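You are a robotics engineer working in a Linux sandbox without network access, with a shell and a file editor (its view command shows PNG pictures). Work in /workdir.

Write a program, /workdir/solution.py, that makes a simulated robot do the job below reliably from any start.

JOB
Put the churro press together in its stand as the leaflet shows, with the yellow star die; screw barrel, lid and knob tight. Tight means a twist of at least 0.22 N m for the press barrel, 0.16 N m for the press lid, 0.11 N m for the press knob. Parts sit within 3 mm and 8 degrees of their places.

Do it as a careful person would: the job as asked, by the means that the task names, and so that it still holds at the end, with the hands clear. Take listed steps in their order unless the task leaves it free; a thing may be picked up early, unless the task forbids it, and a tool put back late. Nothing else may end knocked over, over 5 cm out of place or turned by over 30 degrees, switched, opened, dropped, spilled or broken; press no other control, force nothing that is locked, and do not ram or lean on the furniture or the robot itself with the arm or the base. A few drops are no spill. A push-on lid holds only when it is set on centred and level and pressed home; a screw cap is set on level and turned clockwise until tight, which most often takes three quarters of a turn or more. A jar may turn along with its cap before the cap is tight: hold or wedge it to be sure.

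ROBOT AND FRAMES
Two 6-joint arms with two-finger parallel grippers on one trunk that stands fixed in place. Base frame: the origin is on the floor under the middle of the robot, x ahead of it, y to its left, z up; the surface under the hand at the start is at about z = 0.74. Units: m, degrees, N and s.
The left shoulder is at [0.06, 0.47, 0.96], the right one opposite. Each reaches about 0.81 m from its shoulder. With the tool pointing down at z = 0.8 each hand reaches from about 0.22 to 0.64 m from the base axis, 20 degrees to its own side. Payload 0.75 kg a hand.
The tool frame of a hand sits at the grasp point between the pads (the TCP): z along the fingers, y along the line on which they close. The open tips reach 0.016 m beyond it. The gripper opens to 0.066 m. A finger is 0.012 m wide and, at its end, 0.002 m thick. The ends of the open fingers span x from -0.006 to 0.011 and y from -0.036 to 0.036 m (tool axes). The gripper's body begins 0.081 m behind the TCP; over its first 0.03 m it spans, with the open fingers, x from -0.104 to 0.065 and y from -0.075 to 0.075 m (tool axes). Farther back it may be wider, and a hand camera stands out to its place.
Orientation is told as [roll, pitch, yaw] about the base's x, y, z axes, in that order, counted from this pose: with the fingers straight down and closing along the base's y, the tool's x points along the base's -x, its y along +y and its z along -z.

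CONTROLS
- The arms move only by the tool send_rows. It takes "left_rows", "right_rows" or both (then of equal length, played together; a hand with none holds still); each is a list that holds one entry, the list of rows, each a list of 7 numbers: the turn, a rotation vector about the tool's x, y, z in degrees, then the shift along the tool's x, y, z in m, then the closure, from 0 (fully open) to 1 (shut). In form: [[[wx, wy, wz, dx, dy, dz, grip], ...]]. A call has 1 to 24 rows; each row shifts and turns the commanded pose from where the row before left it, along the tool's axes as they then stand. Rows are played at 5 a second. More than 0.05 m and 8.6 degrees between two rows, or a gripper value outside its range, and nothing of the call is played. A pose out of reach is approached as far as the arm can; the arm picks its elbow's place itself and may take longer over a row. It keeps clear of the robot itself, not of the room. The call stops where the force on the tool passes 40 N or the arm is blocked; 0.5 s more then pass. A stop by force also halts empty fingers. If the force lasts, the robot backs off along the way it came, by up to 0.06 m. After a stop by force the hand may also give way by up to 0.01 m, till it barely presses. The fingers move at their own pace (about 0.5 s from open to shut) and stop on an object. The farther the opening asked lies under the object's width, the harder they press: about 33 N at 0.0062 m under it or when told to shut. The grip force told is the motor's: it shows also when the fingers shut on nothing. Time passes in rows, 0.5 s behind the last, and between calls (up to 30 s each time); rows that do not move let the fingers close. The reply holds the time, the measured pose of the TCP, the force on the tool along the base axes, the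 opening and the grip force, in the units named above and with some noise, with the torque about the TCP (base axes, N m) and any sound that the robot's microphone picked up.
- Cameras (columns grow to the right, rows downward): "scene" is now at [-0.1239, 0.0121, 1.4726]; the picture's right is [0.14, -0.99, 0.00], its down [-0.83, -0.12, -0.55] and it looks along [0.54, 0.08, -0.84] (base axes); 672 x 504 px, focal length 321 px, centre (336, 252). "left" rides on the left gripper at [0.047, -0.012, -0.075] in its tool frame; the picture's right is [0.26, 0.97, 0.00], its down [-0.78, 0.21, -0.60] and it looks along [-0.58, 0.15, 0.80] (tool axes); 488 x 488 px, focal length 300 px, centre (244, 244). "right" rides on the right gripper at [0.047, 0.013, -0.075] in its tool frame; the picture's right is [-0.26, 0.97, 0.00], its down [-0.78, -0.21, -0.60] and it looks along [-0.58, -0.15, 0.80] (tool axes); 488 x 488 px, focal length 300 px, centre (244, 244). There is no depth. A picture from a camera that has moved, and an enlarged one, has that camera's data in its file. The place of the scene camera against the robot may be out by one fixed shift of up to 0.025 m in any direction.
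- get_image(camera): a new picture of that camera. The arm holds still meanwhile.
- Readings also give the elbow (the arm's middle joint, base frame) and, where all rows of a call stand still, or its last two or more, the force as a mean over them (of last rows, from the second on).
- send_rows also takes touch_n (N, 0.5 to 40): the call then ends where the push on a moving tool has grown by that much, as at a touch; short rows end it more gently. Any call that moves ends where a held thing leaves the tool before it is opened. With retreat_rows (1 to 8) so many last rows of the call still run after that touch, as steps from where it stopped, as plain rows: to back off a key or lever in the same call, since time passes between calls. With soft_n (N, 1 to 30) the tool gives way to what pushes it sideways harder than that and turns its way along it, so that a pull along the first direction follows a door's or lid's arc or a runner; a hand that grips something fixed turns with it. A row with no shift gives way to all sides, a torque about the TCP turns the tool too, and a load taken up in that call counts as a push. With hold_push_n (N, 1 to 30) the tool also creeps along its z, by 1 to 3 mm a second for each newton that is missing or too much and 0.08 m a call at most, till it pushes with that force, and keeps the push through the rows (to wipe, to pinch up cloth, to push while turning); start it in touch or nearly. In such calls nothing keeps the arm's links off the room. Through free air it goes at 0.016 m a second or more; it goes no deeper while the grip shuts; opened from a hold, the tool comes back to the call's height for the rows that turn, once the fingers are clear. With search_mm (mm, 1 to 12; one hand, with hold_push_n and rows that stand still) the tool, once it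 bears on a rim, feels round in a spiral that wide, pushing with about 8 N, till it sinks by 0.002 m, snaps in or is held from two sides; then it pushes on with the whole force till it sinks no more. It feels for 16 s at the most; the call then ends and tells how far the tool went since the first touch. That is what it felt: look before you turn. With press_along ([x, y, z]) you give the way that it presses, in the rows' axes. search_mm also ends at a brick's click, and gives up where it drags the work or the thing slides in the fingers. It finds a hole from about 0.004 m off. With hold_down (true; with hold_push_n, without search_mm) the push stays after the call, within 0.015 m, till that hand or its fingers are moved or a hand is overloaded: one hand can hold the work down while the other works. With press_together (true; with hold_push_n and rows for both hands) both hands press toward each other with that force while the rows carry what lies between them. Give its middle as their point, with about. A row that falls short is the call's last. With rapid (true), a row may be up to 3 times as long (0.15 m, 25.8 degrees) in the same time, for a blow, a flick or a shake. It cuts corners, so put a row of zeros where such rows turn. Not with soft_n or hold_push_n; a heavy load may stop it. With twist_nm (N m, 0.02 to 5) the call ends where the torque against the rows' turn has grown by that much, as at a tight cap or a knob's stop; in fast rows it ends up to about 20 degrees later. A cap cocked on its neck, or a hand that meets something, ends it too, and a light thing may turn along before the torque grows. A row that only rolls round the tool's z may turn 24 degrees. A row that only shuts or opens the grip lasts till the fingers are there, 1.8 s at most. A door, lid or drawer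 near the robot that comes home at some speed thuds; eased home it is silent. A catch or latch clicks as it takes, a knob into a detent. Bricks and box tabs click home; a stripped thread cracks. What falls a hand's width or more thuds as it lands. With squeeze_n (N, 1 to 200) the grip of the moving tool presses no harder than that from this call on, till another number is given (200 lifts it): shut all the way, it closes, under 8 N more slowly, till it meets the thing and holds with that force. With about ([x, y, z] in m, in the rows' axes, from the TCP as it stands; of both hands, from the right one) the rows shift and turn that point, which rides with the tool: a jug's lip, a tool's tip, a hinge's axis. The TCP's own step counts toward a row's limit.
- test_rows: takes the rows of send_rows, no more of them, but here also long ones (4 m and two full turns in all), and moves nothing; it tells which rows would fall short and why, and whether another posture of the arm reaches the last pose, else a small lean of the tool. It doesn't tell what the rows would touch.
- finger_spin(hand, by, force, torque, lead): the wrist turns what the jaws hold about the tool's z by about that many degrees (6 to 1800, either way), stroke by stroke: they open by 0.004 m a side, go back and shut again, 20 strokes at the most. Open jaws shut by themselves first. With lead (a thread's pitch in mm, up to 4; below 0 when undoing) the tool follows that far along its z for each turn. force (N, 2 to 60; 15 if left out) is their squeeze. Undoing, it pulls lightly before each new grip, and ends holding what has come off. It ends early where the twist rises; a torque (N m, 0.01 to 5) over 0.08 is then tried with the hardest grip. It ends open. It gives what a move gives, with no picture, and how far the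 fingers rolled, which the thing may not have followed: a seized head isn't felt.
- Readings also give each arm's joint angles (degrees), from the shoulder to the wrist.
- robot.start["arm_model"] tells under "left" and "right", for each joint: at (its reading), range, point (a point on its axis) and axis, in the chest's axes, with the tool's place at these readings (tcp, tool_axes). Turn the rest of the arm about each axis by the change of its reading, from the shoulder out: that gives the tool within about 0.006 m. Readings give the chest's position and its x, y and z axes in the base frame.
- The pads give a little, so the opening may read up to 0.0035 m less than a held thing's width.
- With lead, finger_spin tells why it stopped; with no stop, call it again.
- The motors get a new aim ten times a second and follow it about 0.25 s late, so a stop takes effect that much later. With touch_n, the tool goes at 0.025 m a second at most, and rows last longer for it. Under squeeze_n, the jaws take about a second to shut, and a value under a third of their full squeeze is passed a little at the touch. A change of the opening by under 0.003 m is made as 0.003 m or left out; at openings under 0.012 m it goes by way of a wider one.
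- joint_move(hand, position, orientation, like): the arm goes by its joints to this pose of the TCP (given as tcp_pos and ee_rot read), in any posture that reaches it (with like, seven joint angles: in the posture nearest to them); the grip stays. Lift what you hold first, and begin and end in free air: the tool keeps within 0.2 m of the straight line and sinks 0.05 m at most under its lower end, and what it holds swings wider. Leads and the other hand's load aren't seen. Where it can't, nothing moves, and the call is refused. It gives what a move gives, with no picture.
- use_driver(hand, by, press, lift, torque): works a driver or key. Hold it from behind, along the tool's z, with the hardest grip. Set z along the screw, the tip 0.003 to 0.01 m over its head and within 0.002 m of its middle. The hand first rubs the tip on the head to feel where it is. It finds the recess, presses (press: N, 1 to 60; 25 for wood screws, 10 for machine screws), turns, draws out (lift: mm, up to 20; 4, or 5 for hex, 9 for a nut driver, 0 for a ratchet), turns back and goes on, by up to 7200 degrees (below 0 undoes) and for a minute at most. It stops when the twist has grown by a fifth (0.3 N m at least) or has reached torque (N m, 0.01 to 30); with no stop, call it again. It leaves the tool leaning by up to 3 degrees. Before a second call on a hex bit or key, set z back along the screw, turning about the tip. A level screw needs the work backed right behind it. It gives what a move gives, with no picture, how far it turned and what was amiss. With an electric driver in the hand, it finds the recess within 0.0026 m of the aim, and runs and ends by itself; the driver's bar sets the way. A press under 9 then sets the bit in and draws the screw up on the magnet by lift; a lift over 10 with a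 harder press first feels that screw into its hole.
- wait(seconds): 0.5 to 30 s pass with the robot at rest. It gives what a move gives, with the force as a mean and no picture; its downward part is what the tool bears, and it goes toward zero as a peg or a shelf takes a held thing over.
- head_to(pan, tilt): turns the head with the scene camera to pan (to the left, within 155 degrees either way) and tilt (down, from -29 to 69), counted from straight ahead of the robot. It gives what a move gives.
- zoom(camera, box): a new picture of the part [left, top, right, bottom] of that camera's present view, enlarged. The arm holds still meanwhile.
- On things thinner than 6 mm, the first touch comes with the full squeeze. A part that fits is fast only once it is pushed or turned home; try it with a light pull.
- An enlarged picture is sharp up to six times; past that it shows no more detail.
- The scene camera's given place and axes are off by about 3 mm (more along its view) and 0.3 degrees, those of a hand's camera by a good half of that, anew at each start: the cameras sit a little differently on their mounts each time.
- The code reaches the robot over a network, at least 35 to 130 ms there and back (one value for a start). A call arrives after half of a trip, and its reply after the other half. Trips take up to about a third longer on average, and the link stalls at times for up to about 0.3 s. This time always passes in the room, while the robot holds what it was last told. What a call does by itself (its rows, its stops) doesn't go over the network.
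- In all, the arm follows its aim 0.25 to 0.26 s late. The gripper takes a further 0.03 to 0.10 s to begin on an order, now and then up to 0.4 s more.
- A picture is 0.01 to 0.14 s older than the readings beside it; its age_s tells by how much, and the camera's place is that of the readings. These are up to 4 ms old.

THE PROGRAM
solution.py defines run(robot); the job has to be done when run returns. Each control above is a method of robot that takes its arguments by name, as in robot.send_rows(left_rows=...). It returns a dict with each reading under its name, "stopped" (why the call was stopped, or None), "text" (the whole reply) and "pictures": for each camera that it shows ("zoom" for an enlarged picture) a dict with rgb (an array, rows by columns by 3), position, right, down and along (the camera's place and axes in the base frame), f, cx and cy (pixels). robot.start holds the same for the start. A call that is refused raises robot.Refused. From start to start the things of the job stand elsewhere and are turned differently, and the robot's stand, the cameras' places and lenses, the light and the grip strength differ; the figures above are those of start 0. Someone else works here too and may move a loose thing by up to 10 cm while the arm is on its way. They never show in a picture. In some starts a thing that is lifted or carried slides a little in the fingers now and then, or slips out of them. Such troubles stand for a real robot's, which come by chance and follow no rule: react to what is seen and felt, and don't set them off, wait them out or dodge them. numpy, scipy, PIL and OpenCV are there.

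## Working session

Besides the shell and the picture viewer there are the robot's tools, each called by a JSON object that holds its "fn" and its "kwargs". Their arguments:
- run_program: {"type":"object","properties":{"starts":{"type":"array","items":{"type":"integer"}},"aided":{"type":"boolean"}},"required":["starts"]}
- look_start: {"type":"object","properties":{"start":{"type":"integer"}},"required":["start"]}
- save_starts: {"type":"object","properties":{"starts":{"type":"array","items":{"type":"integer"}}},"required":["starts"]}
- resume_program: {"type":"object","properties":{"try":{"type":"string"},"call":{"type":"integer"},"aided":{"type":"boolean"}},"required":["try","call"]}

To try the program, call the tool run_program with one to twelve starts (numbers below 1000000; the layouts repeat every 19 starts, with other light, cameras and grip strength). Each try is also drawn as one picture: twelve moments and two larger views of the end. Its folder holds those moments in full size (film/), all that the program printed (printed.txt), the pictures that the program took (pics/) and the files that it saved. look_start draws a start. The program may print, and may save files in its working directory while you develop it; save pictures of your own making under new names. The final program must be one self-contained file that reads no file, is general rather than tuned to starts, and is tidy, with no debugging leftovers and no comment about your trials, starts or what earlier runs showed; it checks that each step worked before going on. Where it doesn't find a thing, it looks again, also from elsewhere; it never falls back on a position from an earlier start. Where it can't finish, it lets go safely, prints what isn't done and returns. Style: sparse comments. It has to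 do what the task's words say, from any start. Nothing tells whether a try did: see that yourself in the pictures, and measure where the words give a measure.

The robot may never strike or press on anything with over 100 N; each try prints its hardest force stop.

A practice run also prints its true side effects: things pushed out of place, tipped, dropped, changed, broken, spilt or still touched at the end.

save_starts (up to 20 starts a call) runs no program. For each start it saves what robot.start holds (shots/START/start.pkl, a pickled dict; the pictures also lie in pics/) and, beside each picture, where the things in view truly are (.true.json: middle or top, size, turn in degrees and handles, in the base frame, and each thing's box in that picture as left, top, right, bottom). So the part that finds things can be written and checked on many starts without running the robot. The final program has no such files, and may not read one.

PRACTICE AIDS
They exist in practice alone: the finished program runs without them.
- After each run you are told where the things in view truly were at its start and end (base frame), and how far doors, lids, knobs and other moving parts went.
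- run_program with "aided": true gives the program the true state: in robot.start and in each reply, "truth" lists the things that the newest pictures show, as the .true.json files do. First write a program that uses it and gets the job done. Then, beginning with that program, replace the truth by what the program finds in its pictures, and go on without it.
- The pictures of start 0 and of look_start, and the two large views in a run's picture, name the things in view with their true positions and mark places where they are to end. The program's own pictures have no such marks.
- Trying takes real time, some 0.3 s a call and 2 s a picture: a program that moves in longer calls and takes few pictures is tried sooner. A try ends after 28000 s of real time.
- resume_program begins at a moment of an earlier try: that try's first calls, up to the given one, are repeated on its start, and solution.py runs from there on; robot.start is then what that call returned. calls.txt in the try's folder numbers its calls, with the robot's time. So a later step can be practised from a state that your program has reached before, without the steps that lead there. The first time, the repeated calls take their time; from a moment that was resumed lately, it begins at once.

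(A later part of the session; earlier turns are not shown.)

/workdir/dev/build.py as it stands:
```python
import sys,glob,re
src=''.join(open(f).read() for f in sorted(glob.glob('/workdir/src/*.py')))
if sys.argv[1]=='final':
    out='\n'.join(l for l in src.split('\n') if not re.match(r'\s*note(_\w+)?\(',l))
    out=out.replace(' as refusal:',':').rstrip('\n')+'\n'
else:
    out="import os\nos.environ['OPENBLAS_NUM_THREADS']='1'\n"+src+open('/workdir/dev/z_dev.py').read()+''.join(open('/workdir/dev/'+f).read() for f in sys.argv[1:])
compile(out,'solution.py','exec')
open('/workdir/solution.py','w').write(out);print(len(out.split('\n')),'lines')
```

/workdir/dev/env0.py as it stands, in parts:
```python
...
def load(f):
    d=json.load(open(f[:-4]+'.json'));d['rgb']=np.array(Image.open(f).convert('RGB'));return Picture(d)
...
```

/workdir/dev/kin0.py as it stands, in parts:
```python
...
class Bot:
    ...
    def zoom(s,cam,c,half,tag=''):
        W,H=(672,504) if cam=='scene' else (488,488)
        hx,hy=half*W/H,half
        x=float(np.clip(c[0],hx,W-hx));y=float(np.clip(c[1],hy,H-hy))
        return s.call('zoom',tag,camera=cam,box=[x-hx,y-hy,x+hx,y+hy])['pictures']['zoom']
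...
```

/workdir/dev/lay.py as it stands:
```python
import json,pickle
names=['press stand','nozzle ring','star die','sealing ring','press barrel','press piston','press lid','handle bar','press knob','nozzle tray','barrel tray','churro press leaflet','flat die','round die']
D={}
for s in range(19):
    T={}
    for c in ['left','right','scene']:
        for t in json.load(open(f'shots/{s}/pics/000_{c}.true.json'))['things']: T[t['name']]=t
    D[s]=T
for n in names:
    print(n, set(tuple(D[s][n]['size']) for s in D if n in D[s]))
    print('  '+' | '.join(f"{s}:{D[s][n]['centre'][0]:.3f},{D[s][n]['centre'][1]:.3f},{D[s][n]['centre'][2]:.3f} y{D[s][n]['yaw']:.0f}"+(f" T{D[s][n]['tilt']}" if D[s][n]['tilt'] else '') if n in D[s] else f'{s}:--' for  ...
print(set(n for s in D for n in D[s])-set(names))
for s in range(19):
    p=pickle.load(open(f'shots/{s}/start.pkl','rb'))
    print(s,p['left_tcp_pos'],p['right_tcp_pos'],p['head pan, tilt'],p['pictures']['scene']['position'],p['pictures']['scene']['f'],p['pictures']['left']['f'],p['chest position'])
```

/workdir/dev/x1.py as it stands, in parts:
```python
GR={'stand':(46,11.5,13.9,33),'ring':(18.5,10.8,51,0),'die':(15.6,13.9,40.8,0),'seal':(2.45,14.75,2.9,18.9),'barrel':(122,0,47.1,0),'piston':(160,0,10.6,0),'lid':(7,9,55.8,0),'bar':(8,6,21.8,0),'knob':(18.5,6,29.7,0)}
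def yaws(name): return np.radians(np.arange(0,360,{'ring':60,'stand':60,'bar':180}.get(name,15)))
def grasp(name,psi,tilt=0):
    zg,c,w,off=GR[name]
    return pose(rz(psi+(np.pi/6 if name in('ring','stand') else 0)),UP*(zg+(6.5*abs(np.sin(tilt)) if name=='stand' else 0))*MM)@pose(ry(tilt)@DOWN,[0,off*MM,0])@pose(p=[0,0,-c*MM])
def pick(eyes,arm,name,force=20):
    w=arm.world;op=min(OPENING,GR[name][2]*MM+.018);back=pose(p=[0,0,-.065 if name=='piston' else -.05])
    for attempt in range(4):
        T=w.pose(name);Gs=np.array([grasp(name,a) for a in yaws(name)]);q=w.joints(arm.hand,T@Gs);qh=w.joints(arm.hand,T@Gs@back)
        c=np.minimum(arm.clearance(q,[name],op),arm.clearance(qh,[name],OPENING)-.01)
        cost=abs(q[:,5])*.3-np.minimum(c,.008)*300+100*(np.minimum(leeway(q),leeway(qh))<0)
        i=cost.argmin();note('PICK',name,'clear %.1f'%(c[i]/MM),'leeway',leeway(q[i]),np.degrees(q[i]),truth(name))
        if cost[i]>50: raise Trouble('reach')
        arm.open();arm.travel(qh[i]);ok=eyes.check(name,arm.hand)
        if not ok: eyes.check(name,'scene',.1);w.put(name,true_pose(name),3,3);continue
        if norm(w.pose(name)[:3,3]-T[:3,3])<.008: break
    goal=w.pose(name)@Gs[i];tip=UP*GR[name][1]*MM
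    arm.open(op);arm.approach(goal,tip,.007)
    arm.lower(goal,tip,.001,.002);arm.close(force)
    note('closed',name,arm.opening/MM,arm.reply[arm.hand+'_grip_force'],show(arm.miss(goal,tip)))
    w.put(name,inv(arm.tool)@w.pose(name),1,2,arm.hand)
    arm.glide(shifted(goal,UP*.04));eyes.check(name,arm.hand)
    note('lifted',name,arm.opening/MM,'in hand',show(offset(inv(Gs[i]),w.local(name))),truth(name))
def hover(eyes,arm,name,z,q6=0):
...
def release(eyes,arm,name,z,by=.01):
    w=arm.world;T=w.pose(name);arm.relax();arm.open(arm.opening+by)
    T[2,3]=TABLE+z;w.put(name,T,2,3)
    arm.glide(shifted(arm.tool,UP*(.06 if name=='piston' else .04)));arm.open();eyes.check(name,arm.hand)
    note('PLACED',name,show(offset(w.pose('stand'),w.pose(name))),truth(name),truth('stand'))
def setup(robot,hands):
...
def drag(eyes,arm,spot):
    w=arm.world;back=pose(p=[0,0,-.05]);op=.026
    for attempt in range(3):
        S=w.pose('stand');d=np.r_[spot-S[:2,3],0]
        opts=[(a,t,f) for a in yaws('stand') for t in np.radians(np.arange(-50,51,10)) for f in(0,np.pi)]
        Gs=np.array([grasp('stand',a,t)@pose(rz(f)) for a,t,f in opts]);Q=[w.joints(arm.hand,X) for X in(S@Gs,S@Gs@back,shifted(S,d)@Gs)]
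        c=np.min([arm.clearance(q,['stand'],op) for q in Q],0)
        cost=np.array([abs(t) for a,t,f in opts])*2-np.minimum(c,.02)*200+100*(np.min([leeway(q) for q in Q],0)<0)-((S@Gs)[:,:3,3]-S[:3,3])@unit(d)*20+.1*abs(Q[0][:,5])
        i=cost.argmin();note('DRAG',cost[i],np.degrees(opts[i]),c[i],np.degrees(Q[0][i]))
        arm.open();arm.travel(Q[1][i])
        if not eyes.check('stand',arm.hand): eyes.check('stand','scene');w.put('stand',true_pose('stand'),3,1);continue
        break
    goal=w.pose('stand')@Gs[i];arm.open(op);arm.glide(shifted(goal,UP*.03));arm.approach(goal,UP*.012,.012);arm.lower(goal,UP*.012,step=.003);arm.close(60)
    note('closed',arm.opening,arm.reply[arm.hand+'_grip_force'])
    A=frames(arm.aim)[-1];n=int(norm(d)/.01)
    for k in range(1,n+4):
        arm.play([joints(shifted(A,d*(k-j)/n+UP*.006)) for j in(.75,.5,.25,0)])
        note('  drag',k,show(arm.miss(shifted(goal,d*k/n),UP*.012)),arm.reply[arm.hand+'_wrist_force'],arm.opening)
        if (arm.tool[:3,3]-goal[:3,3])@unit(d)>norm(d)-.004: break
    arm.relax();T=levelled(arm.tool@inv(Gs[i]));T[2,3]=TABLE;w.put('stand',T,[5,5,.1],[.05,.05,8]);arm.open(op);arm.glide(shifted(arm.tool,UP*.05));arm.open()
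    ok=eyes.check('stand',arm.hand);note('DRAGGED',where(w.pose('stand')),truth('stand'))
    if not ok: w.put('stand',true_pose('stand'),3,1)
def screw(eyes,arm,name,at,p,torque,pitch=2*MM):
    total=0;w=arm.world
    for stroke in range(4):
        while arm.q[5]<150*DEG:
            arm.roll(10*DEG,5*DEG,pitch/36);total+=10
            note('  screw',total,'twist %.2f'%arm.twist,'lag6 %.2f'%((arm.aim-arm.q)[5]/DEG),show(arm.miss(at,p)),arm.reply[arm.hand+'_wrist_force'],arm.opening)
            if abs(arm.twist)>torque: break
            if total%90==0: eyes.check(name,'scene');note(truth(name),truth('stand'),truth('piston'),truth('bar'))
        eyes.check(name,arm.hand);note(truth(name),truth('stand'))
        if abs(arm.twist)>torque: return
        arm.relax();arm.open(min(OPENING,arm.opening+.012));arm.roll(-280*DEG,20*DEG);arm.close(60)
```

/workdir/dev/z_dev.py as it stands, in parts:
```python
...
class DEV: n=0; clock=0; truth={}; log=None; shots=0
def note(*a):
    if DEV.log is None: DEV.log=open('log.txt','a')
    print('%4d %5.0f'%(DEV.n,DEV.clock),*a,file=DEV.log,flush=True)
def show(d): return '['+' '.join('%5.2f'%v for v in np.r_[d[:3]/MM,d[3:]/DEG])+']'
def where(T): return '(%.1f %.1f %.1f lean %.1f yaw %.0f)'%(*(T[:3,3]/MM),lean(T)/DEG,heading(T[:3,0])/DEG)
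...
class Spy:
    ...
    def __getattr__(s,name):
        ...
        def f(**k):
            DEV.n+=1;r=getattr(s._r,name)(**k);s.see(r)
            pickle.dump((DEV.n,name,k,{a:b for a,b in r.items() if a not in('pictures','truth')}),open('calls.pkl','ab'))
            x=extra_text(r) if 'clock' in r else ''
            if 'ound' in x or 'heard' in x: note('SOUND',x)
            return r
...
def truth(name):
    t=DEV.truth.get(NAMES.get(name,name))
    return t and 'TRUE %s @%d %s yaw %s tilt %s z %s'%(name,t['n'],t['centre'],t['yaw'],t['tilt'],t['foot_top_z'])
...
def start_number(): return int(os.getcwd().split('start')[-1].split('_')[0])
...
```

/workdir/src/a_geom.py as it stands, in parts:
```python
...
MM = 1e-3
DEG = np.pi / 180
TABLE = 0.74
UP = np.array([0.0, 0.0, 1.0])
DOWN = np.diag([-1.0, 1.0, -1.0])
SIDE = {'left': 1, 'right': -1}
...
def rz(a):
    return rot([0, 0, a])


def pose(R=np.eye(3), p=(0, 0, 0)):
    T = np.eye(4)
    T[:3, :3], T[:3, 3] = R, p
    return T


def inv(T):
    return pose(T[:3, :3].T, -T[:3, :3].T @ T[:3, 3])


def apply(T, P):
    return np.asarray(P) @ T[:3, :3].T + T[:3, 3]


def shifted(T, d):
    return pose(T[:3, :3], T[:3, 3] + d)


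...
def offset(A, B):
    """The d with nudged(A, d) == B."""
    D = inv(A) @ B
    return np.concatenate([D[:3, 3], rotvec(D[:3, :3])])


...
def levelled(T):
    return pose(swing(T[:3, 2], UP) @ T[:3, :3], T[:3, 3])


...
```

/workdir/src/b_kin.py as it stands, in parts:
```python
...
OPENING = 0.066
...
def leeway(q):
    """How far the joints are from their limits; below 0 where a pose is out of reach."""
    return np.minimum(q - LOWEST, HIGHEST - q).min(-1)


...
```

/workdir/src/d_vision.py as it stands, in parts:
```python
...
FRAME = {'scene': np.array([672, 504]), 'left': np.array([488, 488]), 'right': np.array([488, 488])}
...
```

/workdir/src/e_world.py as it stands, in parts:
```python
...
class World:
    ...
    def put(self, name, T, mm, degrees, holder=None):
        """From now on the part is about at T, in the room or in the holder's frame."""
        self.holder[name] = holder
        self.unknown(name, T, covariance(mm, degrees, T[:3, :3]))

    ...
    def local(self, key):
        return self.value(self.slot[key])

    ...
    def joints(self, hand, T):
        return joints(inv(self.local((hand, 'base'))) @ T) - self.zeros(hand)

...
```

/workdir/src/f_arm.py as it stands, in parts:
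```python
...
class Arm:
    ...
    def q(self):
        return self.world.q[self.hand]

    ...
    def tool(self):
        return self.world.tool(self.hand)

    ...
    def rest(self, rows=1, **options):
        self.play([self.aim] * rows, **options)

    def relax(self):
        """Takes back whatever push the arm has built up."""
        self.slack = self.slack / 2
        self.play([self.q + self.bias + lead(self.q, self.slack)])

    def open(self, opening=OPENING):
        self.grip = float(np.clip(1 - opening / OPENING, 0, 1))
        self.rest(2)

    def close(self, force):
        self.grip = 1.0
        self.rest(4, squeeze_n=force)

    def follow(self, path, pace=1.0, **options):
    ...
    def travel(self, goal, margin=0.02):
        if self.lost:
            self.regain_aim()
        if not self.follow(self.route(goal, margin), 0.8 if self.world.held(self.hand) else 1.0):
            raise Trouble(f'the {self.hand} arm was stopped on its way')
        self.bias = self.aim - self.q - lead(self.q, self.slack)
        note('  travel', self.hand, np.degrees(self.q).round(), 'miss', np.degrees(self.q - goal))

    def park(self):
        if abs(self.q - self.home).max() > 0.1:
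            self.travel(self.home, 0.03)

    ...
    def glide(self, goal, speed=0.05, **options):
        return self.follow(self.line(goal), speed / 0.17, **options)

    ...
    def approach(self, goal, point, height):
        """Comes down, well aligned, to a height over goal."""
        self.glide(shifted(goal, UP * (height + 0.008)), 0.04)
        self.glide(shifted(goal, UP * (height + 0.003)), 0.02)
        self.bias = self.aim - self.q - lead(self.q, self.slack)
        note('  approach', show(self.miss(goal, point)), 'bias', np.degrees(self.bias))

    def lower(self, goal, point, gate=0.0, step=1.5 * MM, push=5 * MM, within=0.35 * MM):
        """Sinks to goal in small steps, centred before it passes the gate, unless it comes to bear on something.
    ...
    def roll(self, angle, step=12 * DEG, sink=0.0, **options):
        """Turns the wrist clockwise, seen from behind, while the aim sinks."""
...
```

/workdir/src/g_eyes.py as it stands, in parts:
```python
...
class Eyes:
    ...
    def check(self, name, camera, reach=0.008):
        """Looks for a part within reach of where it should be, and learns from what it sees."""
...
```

View /workdir/v/a.png

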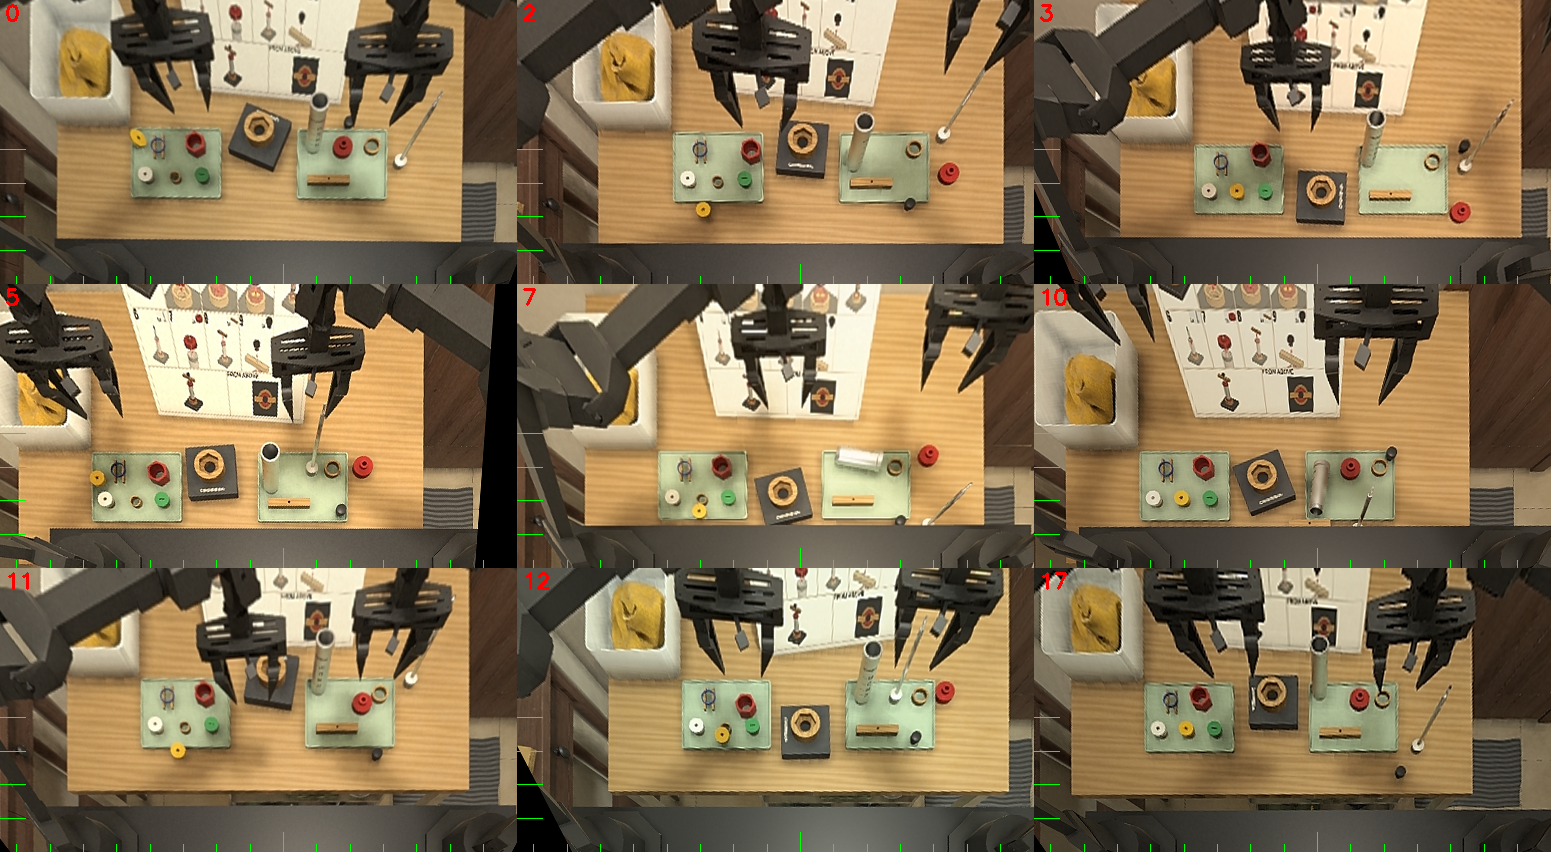

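```bash
cd /workdir && for s in 2 3 14; do echo == $s; grep -n "screw" runs/014_start$s/log.txt | wc -l;  grep "screw" runs/014_start$s/log.txt | awk 'NR<=3 || NR%12==0' | cut -c1-150; grep "screw" runs/014_start$s/log.txt | tail -5 | cut -c1-150; done; grep -E "DRAG|STOP|drag" runs/014_start14/log.txt | cut -c1-170 | head -40
```

```text
== 2
0
== 3
110
 278   395   screw 10 twist -0.07 lag6 0.47 [-1.95 -1.74 -13.12 -0.96  0.52  9.36] [-3.6, -5.1, 3.5] 0.0424
 279   396   screw 20 twist -0.09 lag6 0.50 [-1.66 -1.86 -13.12 -1.00  0.34 19.38] [0.5, 1.2, 6.3] 0.0424
 280   397   screw 30 twist -0.07 lag6 0.54 [-1.72 -1.77 -13.04 -1.01  0.32 29.29] [-2.5, -3.1, 5.9] 0.0424
 290   406   screw 120 twist -0.08 lag6 0.83 [-3.22 -2.10 -12.07 -1.31 -0.55 119.09] [0.1, 4.2, 7.3] 0.0424
 303   419   screw 240 twist -0.13 lag6 0.52 [-2.83  1.25 -10.88  0.24  0.86 -120.54] [-0.7, 3.3, 6.9] 0.0421
 321   440   screw 360 twist -0.07 lag6 0.42 [-0.13 -0.52 -10.66 -0.71 -0.59 79.30] [2.3, 6.3, 0.0] 0.0437
 335   453   screw 480 twist -0.03 lag6 0.46 [-2.76  1.60 -10.59  0.47  0.73 -160.85] [-2.2, -6.7, -0.4] 0.0437
 353   473   screw 600 twist -0.05 lag6 0.64 [ 2.03  0.65 -12.03 -0.44 -0.60 38.67] [-0.9, -0.3, -0.3] 0.0445
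 366   486   screw 720 twist -0.05 lag6 0.44 [ 2.30 -0.35 -12.19  0.34 -1.01 158.82] [1.2, 5.7, 0.3] 0.0445
 385   507   screw 840 twist -0.09 lag6 0.69 [ 2.81  0.35 -14.99 -0.68 -0.72 -1.54] [-4.3, -7.5, -2.4] 0.0447
 398   520   screw 960 twist -0.05 lag6 0.58 [ 0.49 -0.58 -14.86 -0.04 -1.07 118.58] [2.5, 5.7, 0.1] 0.0447
 411   533   screw 1080 twist -0.10 lag6 0.77 [-0.46  1.50 -15.22 -0.61  0.28 -121.64] [4.6, 9.3, 0.0] 0.0447
 409   531   screw 1060 twist -0.05 lag6 0.46 [-0.50  0.89 -15.61 -0.63  0.53 -141.31] [-0.1, 0.7, 0.2] 0.0447
 410   532   screw 1070 twist -0.04 lag6 0.40 [-0.54  1.09 -15.21 -0.54  0.42 -131.32] [0.2, -0.8, 0.3] 0.0447
 411   533   screw 1080 twist -0.10 lag6 0.77 [-0.46  1.50 -15.22 -0.61  0.28 -121.64] [4.6, 9.3, 0.0] 0.0447
 413   535   screw 1090 twist -0.29 lag6 1.53 [-0.25  1.74 -15.22 -0.68  0.15 -112.35] [0.5, -0.1, 1.0] 0.0447
 414   536   screw 1100 twist -0.95 lag6 3.81 [-0.06  1.09 -15.20 -0.73  0.22 -104.67] [5.6, 11.4, -0.5] 0.045
== 14
110
 297   388   screw 10 twist -0.07 lag6 0.24 [-2.05 -3.00 -12.52 -1.27  1.28  9.96] [8.1, 11.6, 9.6] 0.0423
 298   389   screw 20 twist -0.09 lag6 0.30 [-2.14 -3.05 -12.23 -1.37  1.25 19.86] [8.2, 11.7, 10.2] 0.0423
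 299   390   screw 30 twist -0.14 lag6 0.51 [-2.28 -3.16 -12.04 -1.59  1.21 29.65] [3.4, 4.8, 5.5] 0.0423
 309   399   screw 120 twist -0.14 lag6 0.50 [-4.04 -1.53 -11.50 -2.50  0.47 119.62] [5.7, 6.7, 9.3] 0.0423
 322   411   screw 240 twist 0.03 lag6 0.45 [-0.22  0.37 -10.37  0.82  1.03 -120.25] [-3.7, -9.8, -2.7] 0.042
 340   430   screw 360 twist -0.09 lag6 0.54 [-0.03  0.43 -10.08 -1.52  0.58 79.03] [0.2, 1.0, -2.1] 0.0433
 354   442   screw 480 twist -0.14 lag6 0.68 [ 0.16  0.86 -10.42  1.44  0.76 -161.17] [-0.2, 0.4, -0.1] 0.0433
 372   461   screw 600 twist -0.08 lag6 0.55 [ 2.02  0.51 -10.22 -1.16  0.71 38.51] [-2.4, -2.9, -0.5] 0.0439
 385   473   screw 720 twist -0.04 lag6 0.46 [ 1.48 -0.65 -10.40 -1.76 -0.55 158.62] [6.0, 15.6, 0.9] 0.0439
 404   492   screw 840 twist -0.11 lag6 0.59 [ 1.96  1.10 -12.09 -0.77  0.74 -1.66] [0.2, 2.1, -0.4] 0.0449
 417   505   screw 960 twist -0.08 lag6 0.53 [ 1.11 -0.54 -12.00 -1.71  0.06 118.32] [4.1, 9.6, 0.3] 0.0449
 430   517   screw 1080 twist -0.07 lag6 0.14 [-0.02  0.88 -12.26  0.77  1.03 -121.26] [7.8, 14.4, -0.2] 0.0447
 428   515   screw 1060 twist -0.04 lag6 0.55 [-0.21  0.48 -12.46  1.12  1.06 -141.65] [3.8, 7.8, 0.4] 0.0447
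 429   516   screw 1070 twist -0.04 lag6 0.34 [-0.20  0.87 -12.46  0.95  0.97 -131.45] [7.5, 14.7, 1.0] 0.0447
 430   517   screw 1080 twist -0.07 lag6 0.14 [-0.02  0.88 -12.26  0.77  1.03 -121.26] [7.8, 14.4, -0.2] 0.0447
 432   518   screw 1090 twist -0.32 lag6 1.50 [ 0.07  0.90 -12.24  0.56  1.06 -112.57] [5.5, 10.2, -0.8] 0.0447
 433   519   screw 1100 twist -0.98 lag6 3.85 [ 0.61  0.67 -12.23  0.31  1.07 -104.88] [7.8, 11.0, -0.5] 0.0449
  66   131 DRAG -4.459174260082484 [0. 0. 0.] 0.026496273565890845 [ 47.96  60.54  40.27   2.2   79.51 -72.96]
  84   153 STOP right stopped in row 4 (right hand): the force on the tool passed its limit at 40 N (the readings are from after the stop); the commanded pose is now the 
  84   153   drag 1 [-10.49  0.12  0.90 -0.63  0.78 -0.25] [-21.6, -23.7, -3.6] 0.0082
  85   155 STOP right stopped in row 4 (right hand): the force on the tool passed its limit at 40 N (the readings are from after the stop); the commanded pose is now the 
  85   155   drag 2 [-13.77  3.33  0.99 -1.21  1.84 -0.07] [-17.7, -20.3, -4.5] 0.0085
  86   156   drag 3 [-16.17  6.21  0.99 -0.80  1.52  0.18] [29.8, 24.5, 0.0] 0.0085
  87   158   drag 4 [-18.84  8.41  1.07 -0.66  1.62  0.32] [31.4, 23.3, -0.9] 0.0085
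  88   159   drag 5 [-19.29  9.82  1.26 -0.47  1.64  0.46] [29.5, 20.4, -0.1] 0.0085
  89   160   drag 6 [-20.62 10.49  1.06 -0.50  1.64  0.42] [30.0, 20.5, -0.7] 0.0085
  90   162   drag 7 [-21.07 11.04  1.16 -0.58  1.72  0.37] [28.6, 20.2, -1.2] 0.0085
  91   163   drag 8 [-21.11 11.23  1.07 -0.47  1.68  0.33] [27.3, 18.8, -2.2] 0.0085
  92   164   drag 9 [-20.94 11.29  1.19 -0.50  1.68  0.29] [26.1, 18.3, -0.6] 0.0085
  93   166   drag 10 [-21.49 11.38  1.20 -0.40  1.65  0.16] [25.7, 17.6, -1.4] 0.0085
  94   167   drag 11 [-21.14 11.17  1.21 -0.29  1.61  0.23] [25.7, 17.8, -2.6] 0.0085
  95   168   drag 12 [-21.07 10.80  1.13 -0.46  1.64  0.10] [25.9, 17.3, -1.4] 0.0085
  96   170   drag 13 [-22.52 10.53  1.44 -0.54  1.72  0.07] [25.9, 17.6, -1.9] 0.0085
  97   171   drag 14 [-21.77 10.54  1.17 -0.39  1.60 -0.06] [25.3, 16.8, -2.4] 0.0083
  98   173   drag 15 [-19.31 10.45  1.30 -0.24  1.49 -0.08] [21.3, 15.2, -2.4] 0.0083
  99   174   drag 16 [-20.37 10.28  1.12 -0.32  1.57 -0.11] [22.6, 16.2, -3.2] 0.0085
 100   175   drag 17 [-18.89 10.17  1.26 -0.25  1.40 -0.23] [20.9, 16.6, -4.9] 0.0085
 101   177   drag 18 [-18.85  9.98  1.27 -0.47  1.51 -0.36] [22.7, 17.9, -3.8] 0.0085
 102   178   drag 19 [-18.92  9.84  1.49 -0.42  1.56 -0.38] [22.6, 17.8, -4.5] 0.0083
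 103   180   drag 20 [-19.88  9.81  1.42 -0.31  1.52 -0.39] [20.5, 15.4, -4.2] 0.0083
 104   181   drag 21 [-18.03  9.46  1.45 -0.35  1.52 -0.51] [20.4, 17.0, -4.0] 0.0085
 105   182   drag 22 [-20.18  9.50  1.37 -0.38  1.52 -0.53] [21.5, 17.1, -4.8] 0.0083
 110   188 DRAGGED (270.8 -46.6 740.0 lean 0.0 yaw 93) TRUE stand @110 [0.272, -0.046, 0.765] yaw 93.0 tilt 0 z [0.74, 0.791]
```

```bash
cd /workdir && cat >> dev/z_dev.py <<'EOF'
def fake_module():
    import types
    m=types.ModuleType(__name__);m.__dict__.update(globals());sys.modules[__name__]=m
def checkpoint(tag,obj):
    fake_module();pickle.dump((DEV.n,DEV.truth,obj),open('cp_%s.pkl'%tag,'wb'));note('CHECKPOINT',tag,DEV.n)
EOF
cat > dev/x4.py <<'EOF'
def mosaic(robot,camera,zoom,left,top,cols,rows):
    w,h=FRAME[camera]/zoom
    T=[[robot.zoom(camera=camera,box=[left+i*w,top+j*h,left+(i+1)*w,top+(j+1)*h])['pictures']['zoom'] for i in range(cols)] for j in range(rows)]
    note([(t['f'],t['cx'],t['cy'],t['rgb'].shape) for r in T for t in r])
    return dict(T[0][0],rgb=np.vstack([np.hstack([t['rgb'] for t in r]) for r in T]))
def screw(eyes,arm,name,torque,pitch=2*MM,fast=0,force=60):
    total=0;w=arm.world;tip=UP*GR[name][1]*MM
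    z0=w.pose(name)[2,3]
    for stroke in range(6):
        while arm.q[5]<158*DEG:
            step=min(90,fast-total,160-arm.q[5]/DEG) if total<fast-5 else 2 if abs(arm.twist)>.17 else 5
            arm.roll(step*DEG,10*DEG,pitch*step/360);total+=step
            note('  screw %d'%total,'twist %.2f'%arm.twist,'lag6 %.2f'%((arm.aim-arm.q)[5]/DEG),where(w.pose(name)),arm.reply[arm.hand+'_wrist_force'],arm.opening)
            if abs(arm.twist)>torque: break
            if int(total)%90<5: eyes.check(name,'scene');note(truth(name),truth('barrel'),truth('piston'),truth('bar'))
        tight=abs(arm.twist)>torque
        for k in range(3): arm.rest(4);note('   rest twist %.2f'%arm.twist)
        eyes.check(name,'scene');note(truth(name),truth('stand'),truth('ring'),truth('piston'))
        T=w.pose(name);arm.relax();arm.open(min(OPENING,arm.opening+.016));w.put(name,T,1.5,1.5)
        if tight: break
        arm.glide(shifted(arm.tool,UP*.02));arm.follow(np.array([arm.q,np.r_[arm.q[:5],-155*DEG]]));eyes.check(name,arm.hand);eyes.check(name,'scene')
        T=w.pose(name);G=grasp(name,0);c=apply(T,UP*GR[name][0]*MM)
        R=levelled(arm.tool@pose(DOWN))[:3,:3]@DOWN;goal=pose(R,c-R@tip);note('regrip',where(T),truth(name))
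        arm.approach(goal,tip,.004);arm.lower(goal,tip,.002);arm.close(force);w.put(name,inv(arm.tool)@w.pose(name),1,2,arm.hand);eyes.check(name,arm.hand);note('in hand',w.local(name)[:3,3]/MM)
    arm.glide(shifted(arm.tool,UP*.09));arm.open();eyes.check(name,arm.hand);eyes.check(name,'scene')
    note('SCREWED',name,total,show(offset(w.pose('stand'),w.pose(name))),truth(name),truth('stand'))
def hover2(eyes,arm,name,z,base,h,q6=0):
    w=arm.world;spot=lambda z:np.r_[apply(w.pose(base),UP*h)[:2],TABLE+z]
    Rs=[w.pose('stand')[:3,:3]@rz(a) for a in yaws(name)];q=w.joints(arm.hand,np.array([pose(R,spot(z+.025)) for R in Rs])@inv(w.local(name)))
    i=(abs(q[:,5]-q6)+100*(leeway(q)<0)).argmin();note('HOVER',name,np.degrees(q[i]))
    eyes.check(base,'scene');arm.travel(q[i]);eyes.check(base,'scene');eyes.check(name,'scene');eyes.check(base,arm.hand);eyes.check(name,arm.hand)
    L=w.local(name)
    at=lambda z:pose(Rs[i],spot(z))@inv(L)
    arm.approach(at(z),L[:3,3],.007)
    return at,L[:3,3]
def run(robot):
    try:
        full=start_number()%19==3
        robot,world,arms,eyes=setup(robot,['left','right'] if full else [])
        out={'scene':mosaic(robot,'scene',4,84,100,3,2)}
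        for h in SIDE: out[h]=mosaic(robot,h,2,0,0,2,2)
        checkpoint('mosaic',(world,out))
        if not full: return
        a=arms['right']
        drag(eyes,a,np.array([.27,-.03]));a.park();a=arms['left']
        pick(eyes,a,'ring');at,p=hover(eyes,a,'ring',.0506);note('left',a.lower(at(.037),p,.0146)/MM);release(eyes,a,'ring',.0398)
        pick(eyes,a,'die');at,p=hover(eyes,a,'die',.0636-.0097);note('left',a.lower(at(.0636-.0135+.0005),p,.0045)/MM);release(eyes,a,'die',.033)
        pick(eyes,a,'seal',8);at,p=hover(eyes,a,'seal',.0636);note('left',a.lower(at(.0636-.0012),p,.002)/MM);release(eyes,a,'seal',.0518)
        a.park();a=arms['right']
        pick(eyes,a,'barrel',60);at,p=hover(eyes,a,'barrel',.0636,-2.6);note('left',a.lower(at(.050),p,.0146)/MM)
        screw(eyes,a,'barrel',.4,2.5*MM,1040)
        checkpoint('barrel',(world,arms,eyes))
        pick(eyes,a,'piston',60);at,p=hover2(eyes,a,'piston',.186,'barrel',.1295);note('left',a.lower(at(.175),p,.012)/MM);a.glide(at(.12),.03);a.glide(at(.07),.03);note('left',a.lower(at(.045),p,.013)/MM);note(where(world.pose('piston')));release(eyes,a,'piston',.052)
        checkpoint('piston',(world,arms,eyes))
        pick(eyes,a,'lid',60);at,p=hover2(eyes,a,'lid',.24,'piston',.19,-2.6);note('left',a.lower(at(.2),p,.037,.002)/MM);note('left',a.lower(at(.165),p,.022,.002)/MM)
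        screw(eyes,a,'lid',.33)
        checkpoint('lid',(world,arms,eyes))
        pick(eyes,a,'bar',30);at,p=hover2(eyes,a,'bar',.248,'piston',.195);note('left',a.lower(at(.215),p,.037,.002)/MM);note(where(world.pose('bar')));release(eyes,a,'bar',.223)
        checkpoint('bar',(world,arms,eyes))
        pick(eyes,a,'knob',60);at,p=hover2(eyes,a,'knob',.248,'piston',.195,-2.6);note('left',a.lower(at(.23),p,.022)/MM)
        checkpoint('knob',(world,arms,eyes))
        screw(eyes,a,'knob',.25,1.5*MM)
    except Exception: note(traceback.format_exc());print(traceback.format_exc())
EOF
sed -i "s/'piston':(160,0,10.6,0)/'piston':(140,0,10.6,0)/; s/-.065 if name=='piston'/-.085 if name=='piston'/; s/(.06 if name=='piston'/(.09 if name=='piston'/" dev/x1.py
python3 - <<'EOF'
import json,numpy as np
for s in (1,2,4,13):
    c=json.load(open(f'/workdir/runs/005_start{s}/pics/005_scene.json'))
    P=np.array([[x,y,z] for x,z in ((.2,.74),(.66,.74),(.62,.94)) for y in(-.55,.65)])-c['position']
    d=P@c['along'];print(c['f'],np.c_[c['cx']+c['f']*(P@c['right'])/d,c['cy']+c['f']*(P@c['down'])/d].round().tolist())
EOF
python3 dev/lay.py | tail -19 | awk '{print $(NF-4)}' | tr '\n' ' '; python3 dev/build.py x1.py x4.py
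```

```text
297.0 [[568.0, 350.0], [112.0, 311.0], [516.0, 219.0], [181.0, 198.0], [554.0, 180.0], [149.0, 158.0]]
278.3 [[553.0, 343.0], [126.0, 307.0], [505.0, 220.0], [191.0, 201.0], [540.0, 183.0], [161.0, 163.0]]
257.8 [[537.0, 337.0], [141.0, 304.0], [492.0, 223.0], [201.0, 206.0], [524.0, 189.0], [173.0, 170.0]]
327.8 [[592.0, 360.0], [89.0, 318.0], [535.0, 215.0], [165.0, 192.0], [576.0, 172.0], [129.0, 148.0]]
320.9 297.0 278.3 251.3 257.8 337.9 326.2 263.4 269.4 254.8 322.3 322.5 315.5 327.8 259.8 340.9 309.0 259.1 261.9 1145 lines
```

```bash
cd /workdir && sed -i "s/4,84,100,3,2/4,84,120,3,2/" dev/x4.py && python3 dev/build.py x1.py x4.py; nproc; free -g | head -2; df -h . | tail -1
```

```text
1145 lines
2
               total        used        free      shared  buff/cache   available
Mem:               3           0           3           0           0           3
/dev/vda        252G  2.0G   80G   3% /
```

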